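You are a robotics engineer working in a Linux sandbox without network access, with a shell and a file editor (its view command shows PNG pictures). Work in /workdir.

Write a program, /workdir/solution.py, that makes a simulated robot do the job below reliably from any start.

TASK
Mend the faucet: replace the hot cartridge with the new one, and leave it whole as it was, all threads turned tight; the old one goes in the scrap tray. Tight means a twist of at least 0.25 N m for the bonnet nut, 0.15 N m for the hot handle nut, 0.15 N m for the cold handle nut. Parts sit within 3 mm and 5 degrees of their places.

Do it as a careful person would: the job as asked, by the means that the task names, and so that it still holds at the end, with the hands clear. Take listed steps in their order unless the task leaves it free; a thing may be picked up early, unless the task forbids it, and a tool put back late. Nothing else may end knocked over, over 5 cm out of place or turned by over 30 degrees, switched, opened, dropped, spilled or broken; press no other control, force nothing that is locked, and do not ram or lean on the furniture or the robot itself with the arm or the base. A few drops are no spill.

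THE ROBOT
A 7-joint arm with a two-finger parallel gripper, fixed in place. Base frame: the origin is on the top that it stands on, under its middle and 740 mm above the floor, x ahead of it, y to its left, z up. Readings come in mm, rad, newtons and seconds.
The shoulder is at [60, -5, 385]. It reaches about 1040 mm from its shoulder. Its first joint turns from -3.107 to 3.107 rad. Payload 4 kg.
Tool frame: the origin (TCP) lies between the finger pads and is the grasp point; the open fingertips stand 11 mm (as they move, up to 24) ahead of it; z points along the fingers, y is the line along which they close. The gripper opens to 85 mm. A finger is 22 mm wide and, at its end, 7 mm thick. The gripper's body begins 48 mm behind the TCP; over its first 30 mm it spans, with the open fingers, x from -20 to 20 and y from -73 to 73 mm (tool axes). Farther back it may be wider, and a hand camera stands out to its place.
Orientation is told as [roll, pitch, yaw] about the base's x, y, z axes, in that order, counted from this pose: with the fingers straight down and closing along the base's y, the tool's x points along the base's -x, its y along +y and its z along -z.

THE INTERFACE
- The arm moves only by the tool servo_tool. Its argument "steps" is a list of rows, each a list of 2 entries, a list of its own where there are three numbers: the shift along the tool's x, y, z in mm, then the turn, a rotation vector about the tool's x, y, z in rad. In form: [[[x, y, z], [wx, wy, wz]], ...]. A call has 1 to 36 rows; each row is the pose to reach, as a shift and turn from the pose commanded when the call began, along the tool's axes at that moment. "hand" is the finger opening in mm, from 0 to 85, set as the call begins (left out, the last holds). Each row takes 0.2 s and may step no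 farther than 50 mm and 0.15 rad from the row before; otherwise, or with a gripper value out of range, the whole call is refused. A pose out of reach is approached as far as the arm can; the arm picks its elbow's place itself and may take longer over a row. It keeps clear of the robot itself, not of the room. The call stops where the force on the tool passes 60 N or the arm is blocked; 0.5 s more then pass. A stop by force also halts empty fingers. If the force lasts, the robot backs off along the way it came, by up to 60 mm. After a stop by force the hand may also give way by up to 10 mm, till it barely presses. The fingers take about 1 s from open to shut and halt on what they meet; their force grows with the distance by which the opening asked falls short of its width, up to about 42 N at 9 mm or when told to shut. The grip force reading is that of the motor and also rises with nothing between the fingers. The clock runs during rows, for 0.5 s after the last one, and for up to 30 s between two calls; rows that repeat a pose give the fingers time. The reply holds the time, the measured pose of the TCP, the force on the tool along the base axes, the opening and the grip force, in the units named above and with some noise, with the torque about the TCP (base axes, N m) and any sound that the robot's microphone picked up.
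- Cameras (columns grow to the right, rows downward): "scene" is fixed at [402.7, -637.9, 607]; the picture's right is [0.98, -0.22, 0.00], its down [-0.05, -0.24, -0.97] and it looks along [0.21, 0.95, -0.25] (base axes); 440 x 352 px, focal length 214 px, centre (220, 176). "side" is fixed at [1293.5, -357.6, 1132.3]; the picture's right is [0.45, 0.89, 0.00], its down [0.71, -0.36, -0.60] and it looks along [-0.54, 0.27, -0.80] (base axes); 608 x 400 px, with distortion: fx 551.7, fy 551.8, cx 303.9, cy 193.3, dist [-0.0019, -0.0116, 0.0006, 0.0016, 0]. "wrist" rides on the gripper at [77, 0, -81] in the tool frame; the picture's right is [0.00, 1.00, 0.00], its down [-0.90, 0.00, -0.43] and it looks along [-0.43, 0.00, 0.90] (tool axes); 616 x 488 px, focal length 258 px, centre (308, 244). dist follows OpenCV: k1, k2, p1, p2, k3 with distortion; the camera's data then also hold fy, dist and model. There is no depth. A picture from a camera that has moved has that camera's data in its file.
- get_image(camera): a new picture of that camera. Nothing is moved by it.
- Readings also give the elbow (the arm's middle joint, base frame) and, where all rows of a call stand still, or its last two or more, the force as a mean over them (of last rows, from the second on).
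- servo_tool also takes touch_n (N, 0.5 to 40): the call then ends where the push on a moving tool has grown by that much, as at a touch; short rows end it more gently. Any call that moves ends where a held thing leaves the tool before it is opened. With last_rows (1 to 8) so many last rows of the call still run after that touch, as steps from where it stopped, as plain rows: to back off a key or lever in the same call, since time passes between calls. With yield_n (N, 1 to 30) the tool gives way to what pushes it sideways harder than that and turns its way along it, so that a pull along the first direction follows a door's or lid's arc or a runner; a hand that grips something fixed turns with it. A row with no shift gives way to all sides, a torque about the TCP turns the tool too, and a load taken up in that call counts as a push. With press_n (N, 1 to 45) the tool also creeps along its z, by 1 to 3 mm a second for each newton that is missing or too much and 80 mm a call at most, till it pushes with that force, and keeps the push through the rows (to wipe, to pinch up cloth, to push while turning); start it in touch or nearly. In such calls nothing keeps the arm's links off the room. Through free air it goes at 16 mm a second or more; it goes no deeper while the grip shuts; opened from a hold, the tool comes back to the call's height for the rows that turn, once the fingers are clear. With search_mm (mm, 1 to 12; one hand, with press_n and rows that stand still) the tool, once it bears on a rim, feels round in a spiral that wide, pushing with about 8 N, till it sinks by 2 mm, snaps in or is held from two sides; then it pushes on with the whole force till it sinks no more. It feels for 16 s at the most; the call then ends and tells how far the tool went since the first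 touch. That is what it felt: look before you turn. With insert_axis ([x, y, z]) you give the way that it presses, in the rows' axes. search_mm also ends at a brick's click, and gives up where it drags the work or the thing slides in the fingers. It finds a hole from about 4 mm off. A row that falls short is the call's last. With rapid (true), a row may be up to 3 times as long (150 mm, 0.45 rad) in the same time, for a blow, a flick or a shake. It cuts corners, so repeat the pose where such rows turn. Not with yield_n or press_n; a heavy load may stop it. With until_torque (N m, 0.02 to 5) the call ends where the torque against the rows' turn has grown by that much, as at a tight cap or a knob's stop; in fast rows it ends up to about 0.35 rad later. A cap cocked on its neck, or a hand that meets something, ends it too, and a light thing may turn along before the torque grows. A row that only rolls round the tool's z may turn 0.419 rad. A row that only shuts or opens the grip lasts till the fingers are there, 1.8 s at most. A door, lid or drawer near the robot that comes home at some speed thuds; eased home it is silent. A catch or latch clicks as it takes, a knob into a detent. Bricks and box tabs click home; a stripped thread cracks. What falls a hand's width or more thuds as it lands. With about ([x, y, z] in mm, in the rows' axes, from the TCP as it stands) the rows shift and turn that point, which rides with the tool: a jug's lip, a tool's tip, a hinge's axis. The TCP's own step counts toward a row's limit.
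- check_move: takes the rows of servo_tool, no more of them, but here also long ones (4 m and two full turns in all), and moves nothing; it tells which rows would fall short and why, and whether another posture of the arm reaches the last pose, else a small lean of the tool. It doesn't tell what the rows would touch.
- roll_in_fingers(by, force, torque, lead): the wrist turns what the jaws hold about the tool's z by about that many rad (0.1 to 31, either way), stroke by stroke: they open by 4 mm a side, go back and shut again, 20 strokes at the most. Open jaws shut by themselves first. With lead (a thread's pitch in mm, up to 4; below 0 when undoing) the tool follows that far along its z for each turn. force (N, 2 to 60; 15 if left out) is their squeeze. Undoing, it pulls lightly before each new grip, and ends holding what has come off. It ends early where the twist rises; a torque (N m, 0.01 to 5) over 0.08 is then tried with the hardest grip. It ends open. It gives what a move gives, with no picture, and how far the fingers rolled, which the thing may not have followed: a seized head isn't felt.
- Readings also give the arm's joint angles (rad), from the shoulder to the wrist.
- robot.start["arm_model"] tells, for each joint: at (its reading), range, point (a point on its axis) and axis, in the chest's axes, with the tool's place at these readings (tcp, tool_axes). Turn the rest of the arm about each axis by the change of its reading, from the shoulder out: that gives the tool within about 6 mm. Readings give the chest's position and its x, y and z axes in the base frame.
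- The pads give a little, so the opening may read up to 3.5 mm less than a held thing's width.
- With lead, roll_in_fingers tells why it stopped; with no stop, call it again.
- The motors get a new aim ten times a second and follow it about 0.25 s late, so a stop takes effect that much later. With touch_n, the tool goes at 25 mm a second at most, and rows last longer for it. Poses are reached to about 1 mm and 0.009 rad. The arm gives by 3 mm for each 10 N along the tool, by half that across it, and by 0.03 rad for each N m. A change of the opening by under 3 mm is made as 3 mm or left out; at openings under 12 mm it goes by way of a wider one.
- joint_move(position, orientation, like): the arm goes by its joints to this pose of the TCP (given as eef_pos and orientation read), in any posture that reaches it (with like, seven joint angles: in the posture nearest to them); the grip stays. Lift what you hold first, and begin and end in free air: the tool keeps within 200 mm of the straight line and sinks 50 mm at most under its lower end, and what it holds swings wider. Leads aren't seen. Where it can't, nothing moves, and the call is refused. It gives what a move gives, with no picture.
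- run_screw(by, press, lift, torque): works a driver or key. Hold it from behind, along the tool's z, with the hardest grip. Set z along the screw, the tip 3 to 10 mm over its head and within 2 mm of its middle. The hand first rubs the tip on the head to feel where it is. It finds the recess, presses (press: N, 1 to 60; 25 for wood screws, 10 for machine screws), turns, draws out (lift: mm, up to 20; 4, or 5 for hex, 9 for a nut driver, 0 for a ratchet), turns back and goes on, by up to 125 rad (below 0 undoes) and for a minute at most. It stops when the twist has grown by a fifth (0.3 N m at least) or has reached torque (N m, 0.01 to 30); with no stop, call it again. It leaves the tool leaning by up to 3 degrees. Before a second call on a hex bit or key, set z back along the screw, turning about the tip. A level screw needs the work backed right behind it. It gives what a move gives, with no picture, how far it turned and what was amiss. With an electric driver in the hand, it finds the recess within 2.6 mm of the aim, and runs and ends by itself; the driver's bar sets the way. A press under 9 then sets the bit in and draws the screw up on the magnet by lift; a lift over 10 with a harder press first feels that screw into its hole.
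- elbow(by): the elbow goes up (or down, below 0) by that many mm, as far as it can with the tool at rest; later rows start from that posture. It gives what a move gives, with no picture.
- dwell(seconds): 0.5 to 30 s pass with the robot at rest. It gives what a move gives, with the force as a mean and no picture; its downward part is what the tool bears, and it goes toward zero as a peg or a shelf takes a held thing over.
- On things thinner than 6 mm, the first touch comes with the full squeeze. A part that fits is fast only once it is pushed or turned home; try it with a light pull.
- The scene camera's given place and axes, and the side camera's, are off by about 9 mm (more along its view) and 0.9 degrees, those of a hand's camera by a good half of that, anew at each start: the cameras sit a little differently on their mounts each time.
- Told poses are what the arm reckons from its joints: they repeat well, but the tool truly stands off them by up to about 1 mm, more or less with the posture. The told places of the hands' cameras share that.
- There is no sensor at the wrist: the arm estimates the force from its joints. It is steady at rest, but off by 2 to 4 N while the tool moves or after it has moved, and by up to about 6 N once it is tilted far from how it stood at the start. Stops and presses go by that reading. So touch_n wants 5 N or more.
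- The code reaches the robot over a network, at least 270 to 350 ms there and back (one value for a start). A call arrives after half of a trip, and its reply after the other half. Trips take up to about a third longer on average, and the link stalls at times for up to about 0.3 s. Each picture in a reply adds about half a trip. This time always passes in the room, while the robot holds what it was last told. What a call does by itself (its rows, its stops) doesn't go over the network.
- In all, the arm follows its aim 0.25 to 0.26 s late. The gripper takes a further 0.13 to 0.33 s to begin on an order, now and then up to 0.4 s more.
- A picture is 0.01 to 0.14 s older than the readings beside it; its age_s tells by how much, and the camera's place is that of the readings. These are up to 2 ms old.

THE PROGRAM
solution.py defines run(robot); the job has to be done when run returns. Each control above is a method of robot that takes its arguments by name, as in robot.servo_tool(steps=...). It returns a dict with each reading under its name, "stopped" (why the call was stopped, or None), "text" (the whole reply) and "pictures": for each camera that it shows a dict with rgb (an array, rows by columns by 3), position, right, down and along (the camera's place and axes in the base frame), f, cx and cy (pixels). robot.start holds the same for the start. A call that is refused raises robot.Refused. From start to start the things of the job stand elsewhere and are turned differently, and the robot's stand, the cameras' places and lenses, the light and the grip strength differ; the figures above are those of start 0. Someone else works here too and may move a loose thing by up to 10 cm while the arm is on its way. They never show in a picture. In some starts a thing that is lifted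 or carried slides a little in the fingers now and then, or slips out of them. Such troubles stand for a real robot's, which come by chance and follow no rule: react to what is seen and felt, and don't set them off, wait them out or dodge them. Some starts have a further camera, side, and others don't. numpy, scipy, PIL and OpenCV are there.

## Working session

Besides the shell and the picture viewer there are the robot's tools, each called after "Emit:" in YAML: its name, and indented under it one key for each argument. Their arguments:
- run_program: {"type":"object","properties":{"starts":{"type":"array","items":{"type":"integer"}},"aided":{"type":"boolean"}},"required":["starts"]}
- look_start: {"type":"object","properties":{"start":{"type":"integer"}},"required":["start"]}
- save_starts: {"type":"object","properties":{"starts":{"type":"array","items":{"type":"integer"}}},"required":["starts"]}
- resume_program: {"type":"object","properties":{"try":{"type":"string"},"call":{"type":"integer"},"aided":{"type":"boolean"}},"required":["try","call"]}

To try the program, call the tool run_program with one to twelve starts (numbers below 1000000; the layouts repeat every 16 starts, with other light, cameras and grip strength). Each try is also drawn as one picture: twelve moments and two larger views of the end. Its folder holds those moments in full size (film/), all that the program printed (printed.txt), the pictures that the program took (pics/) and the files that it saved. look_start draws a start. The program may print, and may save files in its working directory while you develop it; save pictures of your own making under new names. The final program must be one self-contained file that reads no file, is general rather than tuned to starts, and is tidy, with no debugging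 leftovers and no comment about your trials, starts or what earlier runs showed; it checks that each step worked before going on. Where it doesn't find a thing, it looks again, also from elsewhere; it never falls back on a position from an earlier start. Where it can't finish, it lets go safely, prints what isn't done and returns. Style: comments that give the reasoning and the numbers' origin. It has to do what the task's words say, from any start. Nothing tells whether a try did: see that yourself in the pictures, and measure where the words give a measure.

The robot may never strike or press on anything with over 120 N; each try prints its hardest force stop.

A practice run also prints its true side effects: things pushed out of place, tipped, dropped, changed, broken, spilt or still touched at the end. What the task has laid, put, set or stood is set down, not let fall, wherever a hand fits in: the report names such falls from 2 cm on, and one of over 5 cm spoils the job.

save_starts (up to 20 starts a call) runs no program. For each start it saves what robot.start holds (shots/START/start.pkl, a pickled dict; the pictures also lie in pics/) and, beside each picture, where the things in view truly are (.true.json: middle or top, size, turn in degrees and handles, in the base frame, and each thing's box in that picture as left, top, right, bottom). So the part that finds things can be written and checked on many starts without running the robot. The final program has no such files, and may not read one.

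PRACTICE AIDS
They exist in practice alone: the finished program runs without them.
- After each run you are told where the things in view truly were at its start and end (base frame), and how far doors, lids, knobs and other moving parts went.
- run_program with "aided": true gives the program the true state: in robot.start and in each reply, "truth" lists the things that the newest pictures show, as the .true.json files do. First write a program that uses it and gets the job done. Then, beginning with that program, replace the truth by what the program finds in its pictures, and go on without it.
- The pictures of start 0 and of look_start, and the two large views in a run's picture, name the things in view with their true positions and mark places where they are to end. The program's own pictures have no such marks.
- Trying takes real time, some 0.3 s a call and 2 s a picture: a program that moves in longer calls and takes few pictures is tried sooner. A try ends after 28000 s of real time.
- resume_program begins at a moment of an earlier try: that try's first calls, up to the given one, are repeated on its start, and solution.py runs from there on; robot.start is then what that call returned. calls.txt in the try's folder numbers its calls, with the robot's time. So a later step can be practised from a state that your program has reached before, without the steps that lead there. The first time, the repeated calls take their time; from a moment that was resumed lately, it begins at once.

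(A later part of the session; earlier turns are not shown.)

```bash
cd /workdir; sed -n 1,480p src/e_job.py
```

```text
# ---------------------------------------------------------------------------------------- planning

# What the hand keeps from other things: where there is room, where there is enough, and at the least.
ROOMY, ENOUGH, TIGHT = 15.0, 5.0, 2.0
# Above this height of the TCP the hand clears everything on the table, the leaflet (265) included.
HIGH = 340.0
LEANS = (0, 0.15, -0.15, 0.3, -0.3, 0.45, -0.45, 0.65, 0.9)
# Near the table the camera limits the lean to about -0.6 and the wrist to about 1.1. So a part is turned
# by a quarter at a time: taken at one of these leans and set down a quarter turn on.
TURNING = [(lean, 0, 0, True) for lean in (-0.55, -0.45, 1.02)]

# A way to take a part: the tool's pose, the grip, the room left to the hand, the attitude in which to set
# the part down, and whether that brings it nearer to being held upright and squarely.
Plan = namedtuple("Plan", "pose grip room rest direct")


def facing(point, roll, pitch=0.0):
    """Tool axes over a point; with roll 0 the camera is on the side away from the base."""
    return tool_axes(bearing(point) + roll - np.pi, pitch)


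def hand_at(point, roll=0.0, pitch=0.0):
    return pulled_into_reach(Pose(np.array(point, float), facing(point, roll, pitch)))


def hand_over(point, height):
    """A pose that shows the point between the fingertips and the picture's top."""
    def off_centre(pose):
        x, _, z = pose.into(point) - CAMERA
        return abs(np.arctan2(-x, z) - 0.25)

    return min((hand_at(vec(*point[:2], height), 0, pitch) for pitch in np.arange(-0.3, 0.71, 0.1)), key=off_centre)


class Bench:
    """Where the things are, and what room they leave."""

    def __init__(self, faucet):
        self.faucet = faucet
        self.tray = self.leaflet = self.table_edge = None
        # Where the parts belong, and where those are that are neither held nor lost.
        self.seats = {part: faucet.raised(part.seat) for part in COVERS + (OLD, NEW)}
        self.places = {part: self.seats[part] for part in COVERS + (OLD,)}
        # Spots on the table from where a part could not be taken directly.
        self.bad_spots = []

    def on_valve(self, place):
        return np.linalg.norm((place.p - self.faucet.p)[:2]) < 15 and place.p[2] > 50

    def under_deck(self, points):
        """Whether the deck's board lies over any of the points."""
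        board = deck_board(self.faucet)
        return ((board.distance(points * [1, 1, 0] + board.top * UP) < 1) & (points[:, 2] < board.pose.p[2])).any()

    def in_tray(self, part):
        """All of it is within the walls."""
        x, y, z = abs(self.tray.into(self.places[part].out(part.points))).max(axis=0)
        return x < TRAY_HALF[0] and y < TRAY_HALF[1] and z < part.height + TRAY_RIM

    def solids(self, without=None):
        """All that stands on the table, but for one part."""
        return ([ROBOT_STAND] + faucet_solids(self.faucet)
                + (leaflet_solids(self.leaflet) if self.leaflet else [])
                + (tray_solids(self.tray) if self.tray else [])
                + [solid for part, place in self.places.items() if part is not without for solid in part.solids(place)])

    def tops(self):
        """What a fallen part can lie on."""
        return [TABLE, tray_floor(self.tray), deck_board(self.faucet)]

    # -- recognising

    def suspects(self, views, part):
        """Points where the pictures show something unknown, the most striking first."""
        xs, ys = np.arange(-420, 720, 3.0), np.arange(self.table_edge + 12, 420, 3.0)
        grid = self.faucet.out(np.stack([*np.meshgrid(xs, ys), np.zeros((len(ys), len(xs)))], axis=-1))
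        solids = self.solids(without=part) + [tray_floor(self.tray)]
        found = [spot for top in self.tops() for spot in odd_spots(views, grid, top, min(part.size, 22), solids)]
        return [point for _, point in sorted(found, key=lambda spot: -spot[0]) if np.linalg.norm(point) < 1000]

    def identify(self, views, part, guesses):
        """The best fit that starts from one of these places. On the valve it may rise, elsewhere slide."""
        def free(place):
            yaw = [0.15 * UP] if part.spoke or not on_end(place) else []
            return freedoms([5 * UP] if self.on_valve(place) else 3 * np.eye(3)[:2], yaw)

        fits = [refine(views, part, guess, free(guess), self.solids(without=part)) for guess in guesses]
        return max(fits, key=lambda fit: fit.score, default=NO_FIT)

    def refit(self, views, part):
        """The best fit within 20 mm of the part's noted place."""
        place, shifts = self.places[part], level_grid(np.zeros(3), 20, 2.0).reshape(-1, 3)
        best = shifts[sum(Sketch(view, part, place).score(freedoms(shifts), 1) for view in views).argmax()]
        return self.identify(views, part, [place, place.shifted(best)])

    def neighbours(self, part):
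        """The loose parts within a hand's half width of this one, nearest first."""
        middle = self.places[part].out(part.middle)
        gaps = {other: np.linalg.norm(place.out(other.middle) - middle) - other.radius - part.radius
                for other, place in self.places.items() if other is not part and not self.on_valve(place)}
        return sorted((other for other in gaps if gaps[other] < 55), key=gaps.get)

    def loosen(self, views, part, fit):
        """A part that leans on something fits clearly better once it is free to tilt and rise."""
        turns = 0.2 * fit.place.R.T[:2 + bool(part.spoke)]
        loose = refine(views, part, fit.place, freedoms(4 * np.eye(3), turns), self.solids(without=part))
        sunk = fit.place.out(part.points)[:, 2].min() - loose.place.out(part.points)[:, 2].min()
        return loose if loose.score > 1.15 * fit.score and sunk < 3 else fit

    def fit_at(self, views, part, point):
        """The best fit of the part at rest on whatever lies under the point."""
        top = max((top for top in self.tops() if top.top < point[2] and top.distance(vec(*point[:2], top.top)) < 1),
                  key=lambda top: top.top)
        solids, board = self.solids(without=part), deck_board(self.faucet)
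        views = views_of(views, point, solids)
        guesses = scan(views, part, vec(*point[:2], top.top), top, solids)
        if top is TABLE and board.distance(point) < 60:
            # It may lie partly under the deck; what that hides must not count against it.
            screened = [replace(view, screens=(board,)) for view in views]
            guesses += scan(screened, part, point * [1, 1, 0], top, solids)
        return self.identify(views, part, guesses)

    def fit_on_valve(self, views, part):
        """It may have dropped back over the stem, unless what it would hide there shows better than it does."""
        seat = self.seats[part]
        views = views_of(views, seat.out(part.height * UP), [])
        standing = [attitude for attitude in part.attitudes if attitude[2, 2] > 0.9] if views else []
        fit = self.identify(views, part, [Pose(seat.p + rise * UP, R) for rise in (2, 12) for R in standing[::2]])
        if fit.place and part not in COVERS:
            fit = self.loosen(views, part, fit)
        hidden = [(other, place) for other, place in self.places.items()
                  if other is not part and fit.place and part.contains(fit.place.into(place.out(other.middle)))]
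        return fit if all(self.identify(views, other, [place]).score < fit.score for other, place in hidden) else NO_FIT

    # -- ways for the hand

    def keeps_off_shelf(self, pose):
        """The arm's links reach up to 95 mm from the line between its joints; a lean swings the elbow aside."""
        links = np.linspace(elbow_of(pose), wrist_of(pose), 4)
        return wall_shelf(self.faucet).distance(links).min() > 110 + 150 * min(np.pi - pose.tilt, 0.5)

    def route(self, start, goal, points, roll):
        """Rows up, across and down for the points that ride on the tool, as low as the things on the way allow."""
        solids = self.solids() + [TABLE]
        for height in np.arange(min(start.p[2], goal.p[2]), HIGH + 120, 20):
            a, b = (pulled_into_reach(pose.raised(max(height - pose.p[2], 0))) for pose in (start, goal))
            across = [a] + sweep(a, b, 22, roll)
            if clearance(solids, across, points) >= 10 and all(map(self.keeps_off_shelf, across[1:])):
                return straight(start, a, 20) + across + straight(b, goal, 20)
        raise Mishap("there is no free way for the hand")

    def vantage(self, point, roll, distance):
        """A pose that shows the point just beyond the fingertips, from this far or as near as there is room."""
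        solids = self.solids() + [TABLE]
        for farther, pitch in product(np.arange(0, 250, 30), (0, 0.3)):
            R = facing(point, roll, pitch)
            pose = pulled_into_reach(Pose(point - R @ (CAMERA + (distance + farther) * vec(-0.3, 0, 0.95)), R))
            if clearance(solids, [pose], hand_points(85)) > 25:
                return pose if self.keeps_off_shelf(pose.raised(40)) else None
        return None

    def room_for(self, pose, grip):
        """What the open hand keeps from other things on its way to the pose."""
        if not in_reach(pose) or not self.keeps_off_shelf(pose.raised(100)):
            return -np.inf
        hover = pose.backed(grip.way_in)
        way = [pose, pose.backed(grip.way_in / 2), hover, hover.raised(30), hover.raised(70)]
        return min(clearance(self.solids(without=grip.part), way, hand_points(grip.opening)), ROOMY)

    # -- grips

    def plan(self, part, place, lean, aside=0.0, higher=0.0, turning=False, spare=12):
        """The best yaw for a grip of this kind, or None. The fingers close level and square to the part's axis."""
        tilt = place.tilt
        quarters = int(tilt > 2) if turning else round(tilt / (TURN / 4))
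        if part.spoke:
            # Level pads hold it between its spokes. Leaning ones would ride over those, so they take their ends.
            first, count = place.yaw + (tilt < STANDING and not lean) * TURN / 8, 4
        else:
            # A short part that lies can also be moved by its two faces.
            sides = 4 if part.height < 30 and abs(place.axis[2]) < 0.1 and not turning else 2
            first, count = (place.yaw, 24) if on_end(place) else (np.arctan2(*place.axis[1::-1]), sides)
        plans = []
        for yaw in first + np.arange(count) * TURN / count:
            R = tool_axes(yaw, lean)
            sideways = unit((R[:, 0] * (0.5 - lean) if on_end(place) else place.axis) * [1, 1, 0])
            # The handle cannot lie on its side; set on edge a little past upright, it tips onto its underside.
            turn = rot(swing(place.axis, (UP, unit(sideways + 0.25 * UP * bool(part.spoke)), -UP)[quarters]))
            pose, grip = grip_on(part, place, R, aside, higher, turn[2])
            grip = grip._replace(spare=spare)
            hand, body = pose.out(hand_points(round(grip.width))), place.out(part.points)
            if all((hand @ up).min() > (body @ up).min() for up in (UP, turn[2])):
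                direct = turning or (tilt < STANDING and not (lean or aside or higher))
                plans.append(Plan(pose, grip, self.room_for(pose, grip), turn @ place.R, direct))
        return max(plans, key=lambda plan: plan.room - lean_and_roll(plan.pose)[1] ** 2, default=None)

    def strongest_plan(self, part, place):
        """The grip that leans the wrist nearest to the base, where its own weight loads the shoulder least."""
        grips = [grip_on(part, place, facing(place.p, roll, lean), higher=8)
                 for lean, roll in product(np.arange(0, 0.91, 0.05), np.arange(-0.6, 0.61, 0.15))]
        plans = (Plan(pose, grip, self.room_for(pose, grip), place.R, False)
                 for pose, grip in sorted(grips, key=lambda option: stretch(wrist_of(option[0]))))
        return next((plan for plan in plans if plan.room >= ENOUGH), None)

    def plans(self, part, place):
        """Ways to take the part that leave the hand some room: direct ones, then ever more awkward ones."""
        # Stretched out to 690 the arm lifts only 13 N, and a cartridge's seals may hold with more.
        if part not in COVERS and self.on_valve(place) and stretch(place.p) > 520:
            yield from filter(None, [self.strongest_plan(part, place)])
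            return
        standing = place.tilt < STANDING
        turning, asides = [] if standing else TURNING, (0,) if part.spoke else (0, 6, -6)
        holds = [(0, 10) if standing and part.height > 50 else (0,)]
        # A cartridge's body just fits under the deck. Pulled by the shank it would cock and jam there.
        if part not in COVERS and standing and self.under_deck(place.out(part.points)):
            holds.insert(0, (-24,))
        for highers, (spare, least) in product(holds, ((12, ENOUGH), (5, TIGHT))):
            kinds = sorted(product(LEANS, asides, highers), key=lambda kind: np.abs(kind) @ [1, 1 / 25, 1 / 30])
            plans = (self.plan(part, place, *kind, spare=spare) for kind in turning + kinds)
            yield from (plan for plan in plans if plan and plan.room >= least)

    def openness(self, part, points):
        """How far these points are from other things, from the table's edge and from the limits of easy reach."""
        level, board = points * [1, 1, 0], deck_board(self.faucet)
        # The deck counts as a tall block, so that each step from under it is a gain.
        solids = self.solids(without=part) + [board._replace(pose=board.pose.raised(-150), height=300)]
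        limits = [self.faucet.into(level)[:, 1] - self.table_edge, stretch(level) - 240, 730 - stretch(level)]
        return np.min([solid.distance(level + height * UP) for solid in solids for height in (5, 45)] + limits, axis=0)

    def strokes(self, part, place):
        """Where the fingertips start, their stroke, how far the part goes with it, and the opening on the way there.

        From behind, shut fingers push a part. From on top they can only roll it, half as far as they go themselves.
        A cartridge that lies can also be pinched by an end and dragged.
        """
        body, waist = place.out(part.points), place.out(part.waist * UP)
        level, low = vec(1, 1, 0), (body[:, 2].min() + 4) * UP
        for way, gain in product(ring(1, 12), (20, 40)):
            yield (waist - (((waist - body) @ way).max() + 14) * way) * level + low, (gain + 4) * way, gain * way, 0
        if on_end(place):
            return
        for side, behind in product((1, -1), part.radius * vec(0.9, 0.5, 0)):
            way = side * unit(np.cross(place.axis, UP))
            yield waist - behind * way + 0.8 * part.radius * UP, (2 * behind + 14) * way, (behind + 7) * way, 0
        ends = () if part in COVERS else ((0, 60), (part.height, 40))
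        for (height, opening), way, gain in product(ends, ring(1, 12), (10, 25, 45)):
            yield place.out(height * UP) * level + low, gain * way, gain * way, opening

    def ways_to_rake(self, part, place):
        """For a part that cannot be gripped: the strokes that free it most, each with a pose for its start."""
        solids, waist = self.solids(without=part), place.out([part.waist * UP])
        options = list(self.strokes(part, place))
        gains = self.openness(part, waist + [gain for _, _, gain, _ in options]) - self.openness(part, waist)
        touching = min(clearance(solids, [place], part.points), 0) - 1
        for tips, stroke, gain, opening in (options[index] for index in np.argsort(-gains) if gains[index] > 3):
            if clearance(solids, straight(place, place.shifted(gain), 5), part.points) < touching:
                continue
            for lean, roll in product((0, 0.35, -0.35, 0.7, -0.6), vec(0, 1, -1, 2, -2, 3, -3, 4, -4) * TURN / 12):
                R = facing(tips, roll, lean)
                pose = Pose(tips + R @ [PAD_HALF * np.sign(lean), 0, -tip_lead(0)], R)
                rows = [pose.raised(90), pose.raised(40), pose, pose.shifted(stroke), pose.shifted(stroke).backed(30)]
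                # Pads that meet an end up to about 45 degrees askew swing the light part square.
                if ((not opening or abs(R[:, 1] @ place.axis) < 0.75) and all(map(in_reach, rows[1:]))
                        and self.keeps_off_shelf(rows[0]) and clearance(solids, rows, hand_points(opening)) > TIGHT):
                    yield pose, stroke, gain, opening
                    break

    # -- places to put things

    def stances(self, grip, place):
        """Tool poses with the held part at the place, at any yaw that will do, best first: (pose, room)."""
        # The handle and the bell go back turned as they were, unless the wrist cannot turn that far.
        as_it_was = grip.part in (HANDLE, BELL) and self.on_valve(place)
        count, weight = 4 if as_it_was and grip.part.spoke else 24, 6 if as_it_was else 1
        options = []
        for spin in wrap(np.arange(count) * TURN / count):
            pose = leaned_into_reach(place.spun(spin, place.out(grip.part.middle)) @ grip.held.inverse())
            room = self.room_for(pose, grip)
            options.append((weight * abs(spin) + lean_and_roll(pose)[1] ** 2 - room, pose, room))
        return [option[1:] for option in sorted(options, key=lambda option: option[0])]

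    def free_spots(self, part, near):
        """Places on the table, best first: near the point, with room all round, and well off the edge."""
        grid = np.array(list(product(np.arange(-400, 601, 15), np.arange(self.table_edge + 52, 320, 15), [0.0])))
        spots = self.faucet.out(grid)
        solids = self.solids(without=part) + [tray_floor(self.tray)]
        # The hand needs room over the new cartridge while all the rest stands about.
        solids += [post(self.places[NEW], 0, 0, 50, 0, 80)] if part is not NEW and NEW in self.places else []
        room = np.min([solid.distance(spots + height * UP) for solid in solids for height in (5, 50)], axis=0)
        reach = stretch(spots)
        cost = (np.linalg.norm((spots - near)[:, :2], axis=1) + 3 * np.maximum(70 - room, 0)
                + 1.5 * np.maximum(self.table_edge + 110 - grid[:, 1], 0))
        for bad in self.bad_spots:
            cost += 400 * (np.linalg.norm((spots - bad)[:, :2], axis=1) < 40)
        usable = (room > 45) & (reach > REACH[0] + 15) & (reach < REACH[1] - 40)
        return spots[usable][np.argsort(cost[usable])]

    def table_stances(self, grip, rest, near):
        """For each free spot, the tool poses that rest the held part there."""
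        for spot in self.free_spots(grip.part, near):
            yield [pose for pose, room in self.stances(grip, grip.part.resting(rest, spot)) if room >= 10]

    def parkings(self, grip, rest, near):
        """Tool poses that rest the held part on the table; first those from where it can be taken directly."""
        leads_on, second_best = {}, []

        def handy(place):
            if grip.part.spoke and not on_end(place):
                place = upright(place.p * [1, 1, 0])
            for kind in [(0,)] if place.tilt < STANDING else TURNING:
                plan = self.plan(grip.part, place, *kind)
                if plan and plan.room >= 8:
                    # Whether there is room to set the part down again after a turn only depends on the lean.
                    if kind not in leads_on:
                        leads_on[kind] = kind not in TURNING or any(self.table_stances(plan.grip, plan.rest, near))
                    if leads_on[kind]:
                        return True
            return False

        for poses in self.table_stances(grip, rest, near):
            # Unless it ends upright, the way that it points decides whether it can be turned further.
            for pose in poses[:1] if rest[2, 2] > 0.9 else poses:
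                if handy(pose @ grip.held):
                    yield pose
                else:
                    second_best.append(pose)
        yield from second_best

    def tray_stances(self, grip, rest):
        """Tool poses that rest the held part in the tray, from its middle outward."""
        spots = np.array(list(product((0, -20, 20, -40, 40), (0, -13, 13, -26, 26), [TRAY_FLOOR])))
        for spot in spots[np.argsort(np.linalg.norm(spots, axis=1))]:
            pose, room = self.stances(grip, grip.part.resting(rest, self.tray.out(spot)))[0]
            if room >= 8 and clearance(self.solids(without=grip.part), [pose], grip.body) >= 8:
                yield pose

    def way_out(self, start, grip):
        """Rows that lift the held part by 60 mm, first sideways where something overhangs it."""
        start = start.raised(0 if self.under_deck(start.out(grip.body)) else 3)
        solids, hand, options = self.solids(), hand_points(round(grip.width)), []
        for shift in np.vstack([np.zeros(3)] + [ring(distance, 12) for distance in (10, 25, 45)]):
            aside = start.shifted(shift)
            rows = straight(start, aside, 5) + straight(aside, pulled_into_reach(aside.raised(60)), 10)
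            room = min(clearance(solids, rows, hand), clearance(solids, rows, grip.body) + 4, 8)
            above = min(clearance(solids, rows[-6:] + [rows[-1].raised(50)], grip.body), 8)
            options.append((room + above - 0.03 * np.linalg.norm(shift), rows))
        return [start] + max(options, key=lambda option: option[0])[1]


# --------------------------------------------------------------------------------------------- job

# Both threads take four turns. A stroke of the wrist goes from this roll to its opposite.
THREAD_TURNS, STROKE_ROLL = 4, 2.2
# The share of its outline that a part's edges must match; it is 0.3 to 0.7 where the part is.
MATCH = 0.25
# The score that earns a close look, and the score that counts there, for each mm of a part's size. That is
# half of what a part has in shadow.
HINT, EVIDENCE = 30.0, 5.0
# A held part may slide down unnoticed, by up to about the length of the pads; this much is kept free under it.
SLIDE = 35.0


class Job:
    """The robot at its work."""

    def __init__(self, robot):
        self.arm = Arm(robot)
        self.mount_error = upright([0, 0, 0])
        # The part that is being dealt with, the grip on it, and the attitude in which to set it down.
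        self.bench = self.part = self.grip = self.rest = None

    # -- moving and looking

    def route(self, goal):
        """Rows to the goal that keep the hand, and what it holds, off all things."""
        points = hand_points(round(self.arm.opening))
        if self.grip:
            points = np.vstack([points, self.grip.body, self.grip.body - (SLIDE - 10) * self.arm.aim.R[2]])
        return self.bench.route(self.arm.aim, goal, points, self.arm.roll)

    def travel(self, goal):
        """Goes to the goal through free air, with the arm in its plain posture."""
        for _ in range(2):
            if self.arm.contorted:
                self.arm.unfold(self.bench.faucet.out([VALVE_SPACING / 2, 0, 0]))
            self.arm.glide(self.route(goal))
            # Only with the fingers down does the work need the whole of the wrist's roll.
            if not self.arm.contorted or goal.axis[2] > -0.95:
                break

    def manages(self, pose, grip=None):
        """Whether the arm could go to the pose and back out. With the fingers down, its model is enough to tell."""
        if pose.axis[2] < -0.98:
            return True
        with suppress(Mishap):
            above, below = pulled_into_reach(pose.raised(SLIDE + 5)), pose.raised(-4)
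            out = pulled_into_reach(pose.backed(grip.way_in if grip else 30))
            return self.arm.can_follow(self.route(above) + straight(above, below, 15) + straight(below, out, 15))
        return False

    def look(self):
        return View(self.arm.picture(), self.arm.pose, self.arm.opening, self.mount_error)

    def look_from(self, pose):
        """Until the faucet is found there is no plan of the table; the poses then are high over everything."""
        if self.bench:
            self.travel(pose)
        else:
            self.arm.glide(sweep(self.arm.aim, pose, 35, self.arm.roll))
        return self.look()

    def look_round(self, point, distance):
        """Pictures of the point from three sides, as far as there is room for the hand."""
        rolls = vec(1.4, 0, -1.4) * (1 if self.arm.roll > 0 else -1)
        poses = [self.bench.vantage(point, roll, distance) for roll in rolls]
        return [self.look_from(pose) for pose in poses if pose]

    def find_faucet(self):
        """Looks from the start, then from ahead of the base, in a widening round."""
        def lookouts():
            yield self.look()
            for angle, roll in ((0, 0), (0, -1.3), (0, 1.3), (-0.5, 0), (0.5, 0), (1, 0), (-1, 0)):
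                yield self.look_from(hand_at(vec(60 + 400 * np.cos(angle), 400 * np.sin(angle), HIGH + 20), roll, 0.3))

        for view in lookouts():
            for guess in spot_faucet(view):
                overviews = self.measure_faucet(guess)
                if overviews:
                    return overviews
        raise Failure("the faucet was not found")

    def measure_faucet(self, guess):
        """Calibrates on the index discs, from high up along the deck and then from all round the hot one."""
        sightings = []

        def sight(pose):
            view = self.look_from(pose)
            for disc, colour in ((HOT_DISC, view.red), (COLD_DISC, view.blue)):
                for centre in find_discs(view, colour, guess.out(disc), 40)[:1]:
                    sightings.append((view, disc, view.project(centre)))
            return view

        overviews = [sight(hand_over(guess.out([x, 0, 0]), HIGH)) for x in (340, 120, -80)]
        if len(sightings) < 3:
            return None
        self.mount_error, guess, _ = calibrate(sightings, guess)
        close_ups = [sight(hand_at(guess.out([0, 0, height]), roll)) for roll, height in
                     ((-1, 290), (-1.4, 240), (-2.1, 180), (-1.05, 180), (0, 180), (1.05, 180), (2.1, 180), (1.4, 240))]
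        self.mount_error, faucet, miss = calibrate(sightings, guess)
        if miss > 1.5 or len(sightings) < 8:
            return None
        overviews, close_ups = ([replace(view, mount_error=self.mount_error) for view in views]
                                for views in (overviews, close_ups))
        self.bench, self.arm.shelf = Bench(faucet), wall_shelf(faucet)
        # The handle turns freely on the stem, so the way that its spokes point has to be noted.
        guesses = [self.bench.seats[HANDLE].spun(yaw, faucet.p) for yaw in np.arange(-0.6, 0.7, 0.4)]
        fit = max((refine(close_ups[1:], HANDLE, guess, freedoms([UP], [0.2 * UP]), NUT.solids(self.bench.seats[NUT]))
                   for guess in guesses), key=lambda fit: fit.score)
        self.bench.seats[HANDLE] = self.bench.places[HANDLE] = upright(guesses[0].p, fit.place.yaw)
        return overviews

    def survey(self):
        """Finds the faucet, and then the rest, first in the pictures that were taken from high up."""
        views = self.find_faucet()
        bench = self.bench
        bench.table_edge = find_table_edge(views, bench.faucet)
        self.find_leaflet(views)
        self.find_tray(views, bench.faucet.out([150, 50, 0]), 450)
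        if not self.find_in(views, NEW, []):
            self.search(NEW, bench.faucet.out([250, 0, 0]))

    def find_leaflet(self, views):
        """It only has to be kept clear of, so the job goes on if further looks show none either."""
        faucet = self.bench.faucet
        closer = ([self.look_from(hand_over(faucet.out([x, 120, 0]), HIGH))] for x in (200, -50))
        for leaflet, score in (find_leaflet(pictures, faucet) for pictures in chain([views], closer)):
            if score > 0.3:
                self.bench.leaflet = leaflet
```

```bash
cd /workdir; sed -n 481,950p src/e_job.py
```

```text
                return

    def find_tray(self, views, near, within):
        """Seeks the tray near a point in these pictures, then from elsewhere. Half its border has to show."""
        lookouts = [self.bench.faucet.out([x, y, 0]) for x in (450, 150, -200) for y in (0, 200)]
        while True:
            tray, score = find_tray(views, near, within)
            if score > 0.5:
                self.bench.tray = tray
                return
            if not lookouts:
                raise Failure("the scrap tray was not found")
            near, within = lookouts.pop(0), 250
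            views = [self.look_from(hand_over(near, HIGH))]

    def examine(self, part, guess):
        """Looks closely at a place from three sides, and notes the part's place if it is there."""
        bench, middle = self.bench, guess.out(part.middle)
        bench.places[part] = guess
        views = self.look_round(middle, 175)
        del bench.places[part]
        fit = bench.fit_on_valve(views, part) if bench.on_valve(guess) else bench.fit_at(views, part, middle)
        if fit.score < HINT:
            return False
        fit = bench.loosen(views, part, fit)
        # What is half hidden can only give half the evidence.
        if fit.score < EVIDENCE * min(part.size, 28) * np.clip(fit.shown / 0.7, 0.5, 1) or fit.agreement < MATCH:
            return False
        overturned = part.spoke and shows_underside(views, fit.place)
        bench.places[part] = fit.place @ Pose(2 * part.middle, rot([np.pi, 0, 0])) if overturned else fit.place
        # It may have pushed others aside.
        for other in bench.neighbours(part):
            fit = bench.refit(views, other)
            if fit.agreement > 1.4 * MATCH and fit.shown > 0.5:
                bench.places[other] = fit.place
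        return True

    def find_in(self, views, part, tried):
        """Examines the two likeliest places of the part in these pictures, apart from those tried before."""
        def new(point):
            return all(np.linalg.norm(point - other) > 30 for other in tried)

        bench = self.bench
        fits = [bench.fit_at(views, part, point) for point in list(filter(new, bench.suspects(views, part)))[:5]]
        for fit in sorted(fits + [bench.fit_on_valve(views, part)], key=lambda fit: -fit.score)[:2]:
            if fit.score > HINT and new(fit.place.out(part.middle)):
                if self.examine(part, fit.place):
                    return True
                tried.append(fit.place.out(part.middle))
        return False

    def search(self, part, near):
        """Looks for a lost part round this point, then over the rest of the table."""
        bench, tried = self.bench, []
        bench.places.pop(part, None)
        grid = bench.faucet.out(list(product(np.arange(-300, 601, 200), (bench.table_edge + 60, 90, 250), [0])))
        room = np.min([solid.distance(grid) for solid in bench.solids() if solid.top > 100], axis=0)
        grid = grid[(np.linalg.norm(grid, axis=1) < 900) & (room > 30)]
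        for centre in [near * [1, 1, 0], *sorted(grid, key=lambda point: np.linalg.norm(point - near))]:
            views = self.look_round(centre, 290)
            if views and self.find_in(views, part, tried):
                return
        raise Failure(f"the {part.name} was not found")

    def relocate(self, part):
        """Looks closely at the part's noted place, and searches if it is not there."""
        place = self.bench.places[part]
        if not self.examine(part, place):
            self.search(part, place.out(part.middle))

    def track(self, part):
        """Notes where the part is now; True if one picture from here showed it within 20 mm of its noted place."""
        place, fit = self.bench.places[part], self.bench.refit([self.look()], part)
        if fit.shown < 0.3:
            return True
        if fit.agreement > MATCH:
            self.bench.places[part] = fit.place
        else:
            self.search(part, place.out(part.middle))
        return fit.agreement > MATCH

    # -- taking and leaving

    def hover(self, pose, grip):
        """Opens the fingers and brings them just short of the part."""
        self.arm.grip(grip.opening)
        self.travel(pulled_into_reach(pose.backed(grip.way_in)))

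    def go_round(self, pose, grip):
        """From above the part to the pose, with the open fingers round it."""
        self.arm.settle(pulled_into_reach(pose.backed(grip.way_in - 4)))
        if self.arm.feel(pose, 8, 4):
            raise Mishap("the fingers met something on their way to it")

    def close_on(self, width):
        """Shuts the fingers; the opening tells whether they have the part. The pads give by up to 3.5 mm."""
        self.arm.grip(0)
        if abs(self.arm.opening - width) > 5:
            raise Mishap(f"the fingers closed to {self.arm.opening:.0f} mm, not to {width:.0f}")

    def carry(self, grip, rest):
        """From here on the part rides with the hand."""
        self.grip, self.rest, self.arm.loaded = grip, rest, True
        del self.bench.places[grip.part]

    def let_go(self, place):
        """Leaves the held part at this place, and draws the fingers off it."""
        grip, self.grip, self.arm.loaded = self.grip, None, False
        self.bench.places[grip.part] = place
        self.arm.grip(grip.opening)
        self.back_off(grip.way_in)

    def back_off(self, distance):
        goal = pulled_into_reach(self.arm.aim.backed(distance))
        self.arm.line(goal, 10)
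        if np.linalg.norm(self.arm.pose.p - goal.p) > 2:
            self.arm.settle(goal)

    def rake(self, part):
        """Draws a part some way out of its corner with the fingertips."""
        place = self.bench.places[part]
        for pose, stroke, gain, opening in self.bench.ways_to_rake(part, place):
            if self.manages(pose):
                self.arm.grip(opening)
                self.travel(pose.raised(40))
                self.arm.feel(pose.raised(-1), 8)
                self.arm.grip(0)
                self.arm.feel(self.arm.aim.shifted(stroke), 20, 4)
                self.arm.grip(opening)
                self.bench.places[part] = place.shifted(gain)
                return self.back_off(30)
        raise Failure(f"the hand cannot get at the {part.name}")

    def make_room(self, part):
        """Moves the nearest neighbour that can be gripped, or else the part itself."""
        for other in self.bench.neighbours(part):
            if other is not OLD and any(self.bench.plans(other, self.bench.places[other])):
                self.take(other)
                return self.park()
        self.rake(part)

    def plans(self, part):
        return (plan for plan in self.bench.plans(part, self.bench.places[part]) if self.manages(plan.pose, plan.grip))

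    def approach(self, part, suits):
        """Comes to rest just over the part, wherever it has got to, and returns the plan for taking it.

        That is the first plan that suits, or else the first of all. A loose part can be moved by someone else
        while the hand is on its way, so it is looked at once more from there.
        """
        places, plan = self.bench.places, True
        for _ in range(10):
            self.part = part
            # A fallen part is taken at a lean, from where the camera sees it too flatly to place it.
            if places[part].tilt > STANDING or not plan:
                self.relocate(part)
            plan = next(chain(filter(suits, self.plans(part)), self.plans(part)), None)
            if plan is None:
                self.make_room(part)
                continue
            self.hover(plan.pose, plan.grip)
            if self.bench.on_valve(places[part]) or places[part].tilt > STANDING:
                return plan
            before = places[part].out(part.points)
            if self.track(part) and np.linalg.norm(places[part].out(part.points) - before, axis=1).max() < 5:
                return plan._replace(pose=places[part] @ plan.grip.held.inverse())
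        raise Mishap("it was never where it had been seen")

    def take(self, part, suits=bool):
        """Picks the part up as it lies; True if it is then held upright and squarely."""
        place = self.bench.places[part]
        if self.bench.on_valve(place) and part.lead:
            self.unscrew(part)
            self.lift_off()
            return True
        plan = self.approach(part, suits)
        self.go_round(plan.pose, plan.grip)
        self.close_on(plan.grip.width)
        # The pads have brought the part to their middle; a picture tells where it sits along them.
        tool, place = self.arm.pose, self.bench.places[part]
        place = place.shifted(-tool.into(place.out(part.middle))[1] * tool.R[:, 1])
        if not self.bench.on_valve(place) and place.tilt < STANDING:
            free = freedoms([2 * np.cross(tool.R[:, 1], UP)], [0.08 * UP] if part.spoke else [])
            fit = refine([self.look()], part, place, free)
            place = fit.place if fit.agreement > MATCH else place
        self.carry(plan.grip._replace(held=tool.inverse() @ place), rot(swing(place.axis, plan.rest[:, 2])) @ place.R)
        self.lift_off()
        return plan.direct and place.tilt < STANDING

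    def lift_off(self):
        """Raises the held part clear of where it sat."""
        start, place = self.arm.aim, self.arm.aim @ self.grip.held
        if not self.bench.on_valve(place):
            return self.arm.glide(self.bench.way_out(start, self.grip))
        # Carefully at first: the cartridge's seals hold it for 15 mm, and a cover has little play on the stem.
        rise = max(self.entry(self.grip.part) + 14 - place.p[2], 0)
        if not self.arm.shove(min(rise, 18), 45):
            self.let_go(place)
            raise Mishap("it sticks on the valve")
        self.arm.line(leaned_into_reach(start.raised(rise)), 8)

    @staticmethod
    def entry(part):
        """The height that its foot passes as it leaves the valve: the stem's top, or the bore's."""
        return STEM_TOP if part in COVERS else BORE_TOP

    def set_down(self, pose):
        """Lowers the held part until it bears, however it sits in the fingers, and lets go."""
        self.travel(pulled_into_reach(pose.raised(SLIDE + 5)))
        self.arm.settle(pulled_into_reach(pose.raised(SLIDE)))
        if not self.arm.feel(leaned_into_reach(pose.raised(-16))):
            raise Mishap("it did not come to rest where it should")
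        self.let_go((self.arm.pose @ self.grip.held).raised(pose.p[2] - self.arm.pose.p[2]))

    def first_manageable(self, poses, grip):
        return next((pose for pose in islice(poses, 60) if self.manages(pose, grip)), None)

    def park(self):
        """Sets the held part down on the table, turned as planned or else as it is, and notes its place."""
        part = self.grip.part
        for rest in (self.rest, (self.arm.aim @ self.grip.held).R):
            pose = self.first_manageable(self.bench.parkings(self.grip, rest, self.arm.aim.p), self.grip)
            if pose:
                self.set_down(pose)
                # What was set down at a lean may tip or roll, and the camera sees it too flatly from there.
                return self.track(part) if pose.axis[2] < -0.98 else self.relocate(part)
        raise Failure(f"there is no room on the table for the {part.name}")

    # -- the threads

    def on_thread(self, part, place, roll):
        """The tool's pose on a threaded part with the wrist at this roll, and the grip."""
        return grip_on(part, place, facing(place.p, roll))

    def regrip(self, part, roll, raised):
        """Lets the threaded part be, rolls the wrist back and grips it again."""
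        self.arm.grip(part.width + 9)
        self.arm.stroke(self.arm.roll - roll)
        self.arm.settle(self.on_thread(part, self.bench.seats[part].raised(raised), roll)[0])
        self.close_on(part.width)

    def unscrew(self, part):
        """Turns until the thread is run out and a light pull lifts the part."""
        seat = self.bench.seats[part]
        pose, grip = self.on_thread(part, seat, -STROKE_ROLL)
        self.hover(pose.raised(self.bench.places[part].p[2] - seat.p[2]), grip)
        self.go_round(pose, grip)
        self.close_on(part.width)
        for turned in 2 * STROKE_ROLL * np.arange(1, 12):
            self.arm.stroke(-2 * STROKE_ROLL, part.lead)
            raised, pose = part.lead * min(turned / TURN, THREAD_TURNS), self.arm.aim
            if turned > THREAD_TURNS * TURN:
                if not self.arm.feel(leaned_into_reach(pose.raised(6)), 8, 1.5):
                    place = seat.raised(raised).spun(turned, seat.p)
                    return self.carry(grip._replace(held=pose.inverse() @ place), place.R)
                self.arm.line(pose)
            self.regrip(part, -STROKE_ROLL, raised)
        raise Failure(f"the {part.name} does not come off")

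    def screw_on(self, part):
        """Quick strokes to just short of the seat; the rest is left to the twist."""
        left = (THREAD_TURNS - 0.15) * TURN
        while True:
            angle = min(self.arm.roll + STROKE_ROLL, left)
            self.arm.stroke(angle, part.lead)
            left -= angle
            if left < 0.01:
                return
            self.regrip(part, STROKE_ROLL, part.lead * left / TURN)

    def twist_home(self, part, place, angle):
        """Tightens until the nut has twice stood 1.6 times the task's twist; 1.2 times if the pads slip."""
        stood = 0
        for margin in (1.6, 1.6, 1.6, 1.2, 1.2, 1.2):
            pose, grip = self.on_thread(part, place, 1.0)
            self.arm.grip(part.width + 9)
            self.arm.stroke(self.arm.roll - 1.0)
            self.arm.settle(pose)
            stood += self.arm.twist(angle, margin * part.tight, part.lead)
            if stood == 2:
                break
        self.back_off(grip.way_in)
        if stood < 2:
            raise Mishap("it did not get tight")

    # -- putting on

    def check_grip(self):
        """A slide along the pads shows as a shift up or down the picture; a still part's fit keeps to 0.4 mm."""
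        view, place = self.look(), self.arm.pose @ self.grip.held
        fit = refine([view], self.grip.part, place, freedoms([4 * view.tool.R[:, 0]]))
        if fit.agreement < MATCH or np.linalg.norm(fit.place.p - place.p) > 1.2:
            raise Mishap("it has slid in the fingers")

    def put_on(self, part):
        """Lowers the held part over the stem, or into the valve, until it bears."""
        place = self.bench.seats[part].raised(part.lead * THREAD_TURNS)
        rise = self.entry(part) - place.p[2]
        self.travel(leaned_into_reach(self.bench.stances(self.grip, place)[0][0].raised(rise + SLIDE)))
        self.check_grip()
        pose, _ = self.bench.stances(self.grip, place)[0]
        self.arm.settle(leaned_into_reach(pose.raised(rise + 6)))
        # The cartridge bears on its seals 15 mm before it is home.
        early = 18 if part is NEW else 2
        for _ in range(4):
            self.arm.feel(leaned_into_reach(pose.raised(-6)), 6, 2.5)
            if self.arm.pose.p[2] < pose.p[2] + early:
                return
            # The fits are under 1 mm, so it may have caught on an edge: feel round for the hole, then centre again.
            self.arm.find_hole()
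            self.arm.follow([leaned_into_reach(pose.raised(self.arm.pose.p[2] - pose.p[2] + 1.5))])
        if self.arm.pose.p[2] > pose.p[2] + early + 4:
            raise Mishap("it did not go on")

    def check_stem(self):
        """Touches the stem with the shut fingers; their height then tells whether the cartridge is home."""
        self.arm.grip(0)
        self.arm.feel(leaned_into_reach(self.arm.aim.backed(-35)))
        top = self.arm.pose.out([0, 0, tip_lead(0)])[2]
        self.back_off(20)
        if abs(top - STEM_TOP) > 2.5:
            raise Mishap(f"its stem ends {top - STEM_TOP:.1f} mm from where it should")

    def check_seat(self, part):
        """The part is on the stem, so one picture tells its height."""
        seat = self.bench.seats[part]
        fit = self.bench.identify([self.look()], part, [seat])
        if fit.agreement < MATCH or abs(fit.place.p[2] - seat.p[2]) > 2.5 or abs(wrap(fit.place.yaw - seat.yaw)) > 0.06:
            raise Mishap("it does not sit in its place")

    # -- the steps

    def take_off(self, part):
        """Brings a cover from the faucet to the table, unless it has fallen there."""
        while self.bench.places[part].out(part.points)[:, 2].min() > TRAY_RIM:
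            self.take(part)
            self.park()

    def scrap(self, part):
        """Sets the part down in the tray, with a grip that reaches there."""
        bench = self.bench
        if not bench.in_tray(part):
            self.take(part, lambda plan: self.first_manageable(bench.tray_stances(plan.grip, plan.rest), plan.grip))
            self.set_down(self.over_tray())
            self.track(part)
        if not bench.in_tray(part):
            raise Mishap("it did not stay in the tray")

    def over_tray(self):
        """Carries the part to the tray, wherever that has got to, and returns the pose that sets it down there."""
        bench, before = self.bench, None
        for _ in range(5):
            pose = self.first_manageable(bench.tray_stances(self.grip, self.rest), self.grip)
            if pose is None:
                raise Mishap("this grip does not reach into the tray")
            if before and np.linalg.norm(bench.tray.p - before.p) < 8:
                return pose
            before = bench.tray
            self.find_tray([self.look_from(pulled_into_reach(pose.raised(70)))], before.p, 130)
        raise Mishap("the tray was not where it had been seen")

    def take_squarely(self, part):
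        """A part that has fallen or stands in a corner is first set up on a free spot."""
        def turns(rest):
            return abs(rest[2, 2] - place.R[2, 2]) > 0.5

        def suits(plan):
            parkings = self.bench.parkings(plan.grip, plan.rest, plan.pose.p)
            return not turns(plan.rest) or self.first_manageable(parkings, plan.grip)

        for _ in range(10):
            place = self.bench.places[part]
            if self.take(part, suits):
                return
            if not turns(self.rest):
                self.bench.bad_spots.append(self.arm.aim.p)
            self.park()
        raise Failure(f"the {part.name} could not be set upright")

    def fit(self, part):
        """Puts a part on the valve, screws or presses it home, and checks that it is there."""
        self.take_squarely(part)
        self.put_on(part)
        if part.lead:
            self.grip, self.arm.loaded = None, False
            self.bench.places[part] = self.bench.seats[part]
            self.screw_on(part)
            self.twist_home(part, self.bench.seats[part], 4.0)
        else:
            if part is NEW:
                self.arm.shove(-30, 35)
            self.let_go(self.bench.seats[part])
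        if part is NEW:
            self.check_stem()
        else:
            self.check_seat(part)

    def check_cold(self):
        """The cold nut was not undone, but it has to be tight as well."""
        place = self.bench.faucet @ upright([VALVE_SPACING, 0, NUT.seat])
        pose, grip = self.on_thread(NUT, place, 1.0)
        self.hover(pose, grip)
        self.go_round(pose, grip)
        self.twist_home(NUT, place, 0.4)

    def free_hand(self):
        """Parks what is still held and backs away from what is not; True if a part was parked."""
        self.arm.loaded = bool(self.grip) and self.arm.opening > 3
        if self.arm.loaded:
            self.lift_off()
            self.park()
            return True
        self.grip = None
        self.arm.grip(min(self.arm.opening + 20, 85))
        self.back_off(45)
        return False

    def persist(self, name, step, *parts):
        """Runs a step; after a mishap it frees the hand, finds the step's part again and starts over."""
        self.part = parts[0] if parts else None
        for attempt in range(12):
            try:
                if attempt:
                    # A part that has fallen needs a moment to come to rest.
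                    self.arm.wait(2)
                    near = self.arm.pose.p
                    if not self.free_hand() and self.part:
                        self.search(self.part, near)
                return step(*parts)
            except Mishap as mishap:
                print(f"While {name}: {mishap}.")
        raise Failure("twelve attempts went wrong")

    def steps(self):
        """The job: what each step is called, the step, and its part."""
        return ([("finding the things", self.survey)]
                + [(f"taking off the {part.name}", self.take_off, part) for part in COVERS]
                + [("scrapping the old cartridge", self.scrap, OLD)]
                + [(f"fitting the {part.name}", self.fit, part) for part in (NEW,) + COVERS[::-1]]
                + [("checking the cold handle nut", self.check_cold)])

    def stand_clear(self):
        """Leaves the hand empty and high. What cannot be parked is lowered until it bears before it is let go."""
        with suppress(Exception):
            if self.grip:
                self.free_hand()
        self.arm.loaded = False
        if self.grip:
            self.arm.feel(self.arm.aim.raised(-self.arm.aim.p[2]))
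        self.arm.grip(min(self.arm.opening + 20, 85))
        back = pulled_into_reach(self.arm.aim.backed(40))
        high = pulled_into_reach(back.raised(max(HIGH - back.p[2], 0)))
        self.arm.follow(straight(self.arm.aim, back, 10) + straight(back, high, 20))


def run(robot):
    """Does the job, or as much of it as can be done, and leaves the hand clear."""
    job = Job(robot)
    to_do = job.steps()
    try:
        while to_do:
            job.persist(*to_do[0])
            to_do.pop(0)
        print("The faucet is mended.")
    except Exception as problem:  # whatever it was, the hand still has to let go safely
        print(f"Stopped: {problem}. Not done: {', '.join(name for name, *_ in to_do)}.")
    job.stand_clear()
```

```bash
cd /workdir; cat src/*.py > solution.py; awk 'length>120{print FILENAME": "FNR}' solution.py; python3 -m py_compile solution.py && echo ok; python3 -m pyflakes solution.py 2>&1 | head; python3 - <<'E'
import ast,re
src=open('/workdir/solution.py').read()
tree=ast.parse(src)
names=set()
for n in ast.walk(tree):
    if isinstance(n,(ast.FunctionDef,ast.ClassDef)): names.add(n.name)
for n in tree.body:
    if isinstance(n,ast.Assign):
        for t in n.targets:
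            for m in ast.walk(t):
                if isinstance(m,ast.Name): names.add(m.id)
    if isinstance(n,(ast.Import,ast.ImportFrom)):
        for a in n.names: names.add(a.asname or a.name)
for nm in sorted(names):
    if len(re.findall(r'\b'+re.escape(nm)+r'\b',src))<2: print('unused',nm)
E
cat dev/mk.sh; cat dev/t8.py; cat dev/under.py; cat dev/state105.py; cat dev/t10.py
```

```text
ok
python3.13: No module named pyflakes
unused __matmul__
#!/bin/sh
cd /workdir && cat src/*.py dev/log.py dev/dev.py dev/$1.py > solution.py && python3 -m py_compile solution.py && echo built $1
class Exerciser(Dev):
    """drops parts on purpose and stands them up again"""
    def __init__(self,robot):
        super().__init__(robot)
        self.rng=np.random.default_rng(int(abs(robot.start['eef_pos'][0])*10)+SEED)
    dead=set()
    def cycle(self,part):
        if part not in self.bench.places or part in self.dead: return
        self.todrop=True; t0=self.arm.reply['time']; n0=self.arm.robot.n
        try: self.persist('x '+part.name,self.exercise,part)
        except Failure as f:
            print(' ',self.arm.robot.n,'FAILED',part.name,f); self.free_hand(); self.dead.add(part)
        print('   cycle',n0,part.name,round(self.arm.reply['time']-t0),'s')
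    def exercise(self,part):
        self.take_squarely(part)
        if self.todrop:
            self.todrop=False; self.torake=1
            for _ in range(200):
                spot=self.bench.faucet.out([self.rng.uniform(-200,330),self.rng.uniform(*YS),self.rng.uniform(*HIGHS)])
                pose=Pose(spot,facing(spot,self.rng.uniform(-1,1),self.rng.uniform(*LEAN)))
                if in_reach(pose) and 330<stretch(spot)<640 and clearance(self.bench.solids()+[TABLE],[pose],np.vstack([self.grip.body,hand_points(80)]))>15: break
            self.travel(pose)
            self.arm.loaded=False; self.arm.grip(self.arm.opening+15); self.arm.line(self.arm.aim.raised(30)); self.arm.grip(0); self.arm.loaded=True
            raise Mishap('test drop')
        t=self.truth(part,self.arm.aim.p)
        if t and t['tilt']>5: print('   WRONG WAY UP',t['tilt'])
        self.park()
    def persist(self,name,step,*parts):
        if step==self.cycle: return step(*parts)
        return super().persist(name,step,*parts)
    def search(self,part,near):
        self.budget=4; super().search(part,near)
    def find_in(self,views,part,tried):
        if super().find_in(views,part,tried): return True
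        self.budget=getattr(self,'budget',9)-1
        if self.budget<=0: raise Failure('search budget '+str(self.truth(part,self.arm.aim.p)))
        return False
    def steps(self):
        return super().steps()[:5]+[('x',self.cycle,PARTS_[k]) for k in ORDER]
PARTS_=dict(n=NUT,h=HANDLE,b=BELL,o=BONNET,c=NEW)
SEED=2; ORDER='ohncbohn'; LEAN=(0.2,0.9); HIGHS=(70,140); YS=(-30,130)
Job=Exerciser
exec(open('/workdir/dev/lib.py').read()); _c=clearance
exec(open('/workdir/dev/falls.py').read().split('\n',1)[1])
import time
def sim(b,place,log):
    for it in range(8):
        b.places[NEW]=place
        if any(b.plans(NEW,place)): return True
        w=next(b.ways_to_rake(NEW,place),None)
        if w is None: return False
        pose,stroke,gain,op=w; log.append((op,np.round(b.faucet.R.T@gain)[:2].tolist(),round(np.pi-pose.tilt,2)))
        place=place.shifted(gain)
        if op:
            pin=pose.shifted(stroke).out([0,0,24])*[1,1,0]; d=wrap(2*(np.arctan2(*pose.R[1::-1,1])+np.pi/2-np.arctan2(*place.axis[1::-1])))/2
            S=b.solids(without=NEW)
            for k in range(10):
                nxt=place.spun(d/10,pin)
                if clearance(S,[nxt],NEW.points)<-0.5: break
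                place=nxt
    return False
STATE={'faucet': [[395.263654, 169.374102, 0.0], [[0.706789, -0.707425, 0.0], [0.707425, 0.706789, 0.0], [0.0, 0.0, 1.0]]], 'mount': [[-4.375364, -2.293704, 4.831499], [[0.999993, -0.000232, -0.003716], [0.000212, 0.999985, -0.00556], [0.003717, 0.005559, 0.999978]]], 'tray': [[715.910742, 433.827235, 0.0], [[0.274589, -0.961562, 0.0], [0.961562, 0.274589, 0.0], [0.0, 0.0, 1.0]]], 'leaflet': [[344.282665, 323.500475, 0.0], [[0.710317, -0.703882, 0.0], [0.703882, 0.710317, 0.0], [0.0, 0.0, 1.0]]], 'edge': -158.0, 'handle': [[395.263654, 169.374102, 114.0], [[0.691598, -0.722283, 0.0], [0.722283, 0.691598, 0.0], [0.0, 0.0, 1.0]]]}
def restore(job,places):
    P=lambda k:Pose(*map(np.array,STATE[k]))
    job.mount_error=P('mount'); b=job.bench=Bench(P('faucet')); b.tray=P('tray'); b.leaflet=P('leaflet'); b.table_edge=STATE['edge']
    b.seats[HANDLE]=P('handle'); b.places=places; job.arm.shelf=wall_shelf(b.faucet); return b
def run(robot):
    job=Job(robot)
    b=restore(job,{BELL:upright([406,40,0]),HANDLE:upright([276,167,0],np.radians(76)),BONNET:upright([326,-51,0]),NUT:upright([326,33,0]),OLD:upright([704,437,4])})
    job.free_hand(); job.arm.grip(85); F=b.faucet
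    for x in (190,):
        for y,z,pitch in ((-150,60,-0.45),):
            pose=Pose(F.out([x,y,z]),tool_axes(F.yaw+np.pi/2,pitch)); print(in_reach(pose),clearance(b.solids()+[TABLE],[pose],hand_points(85)),F.into(pose.out(CAMERA)))
            job.look_from(pose)
```

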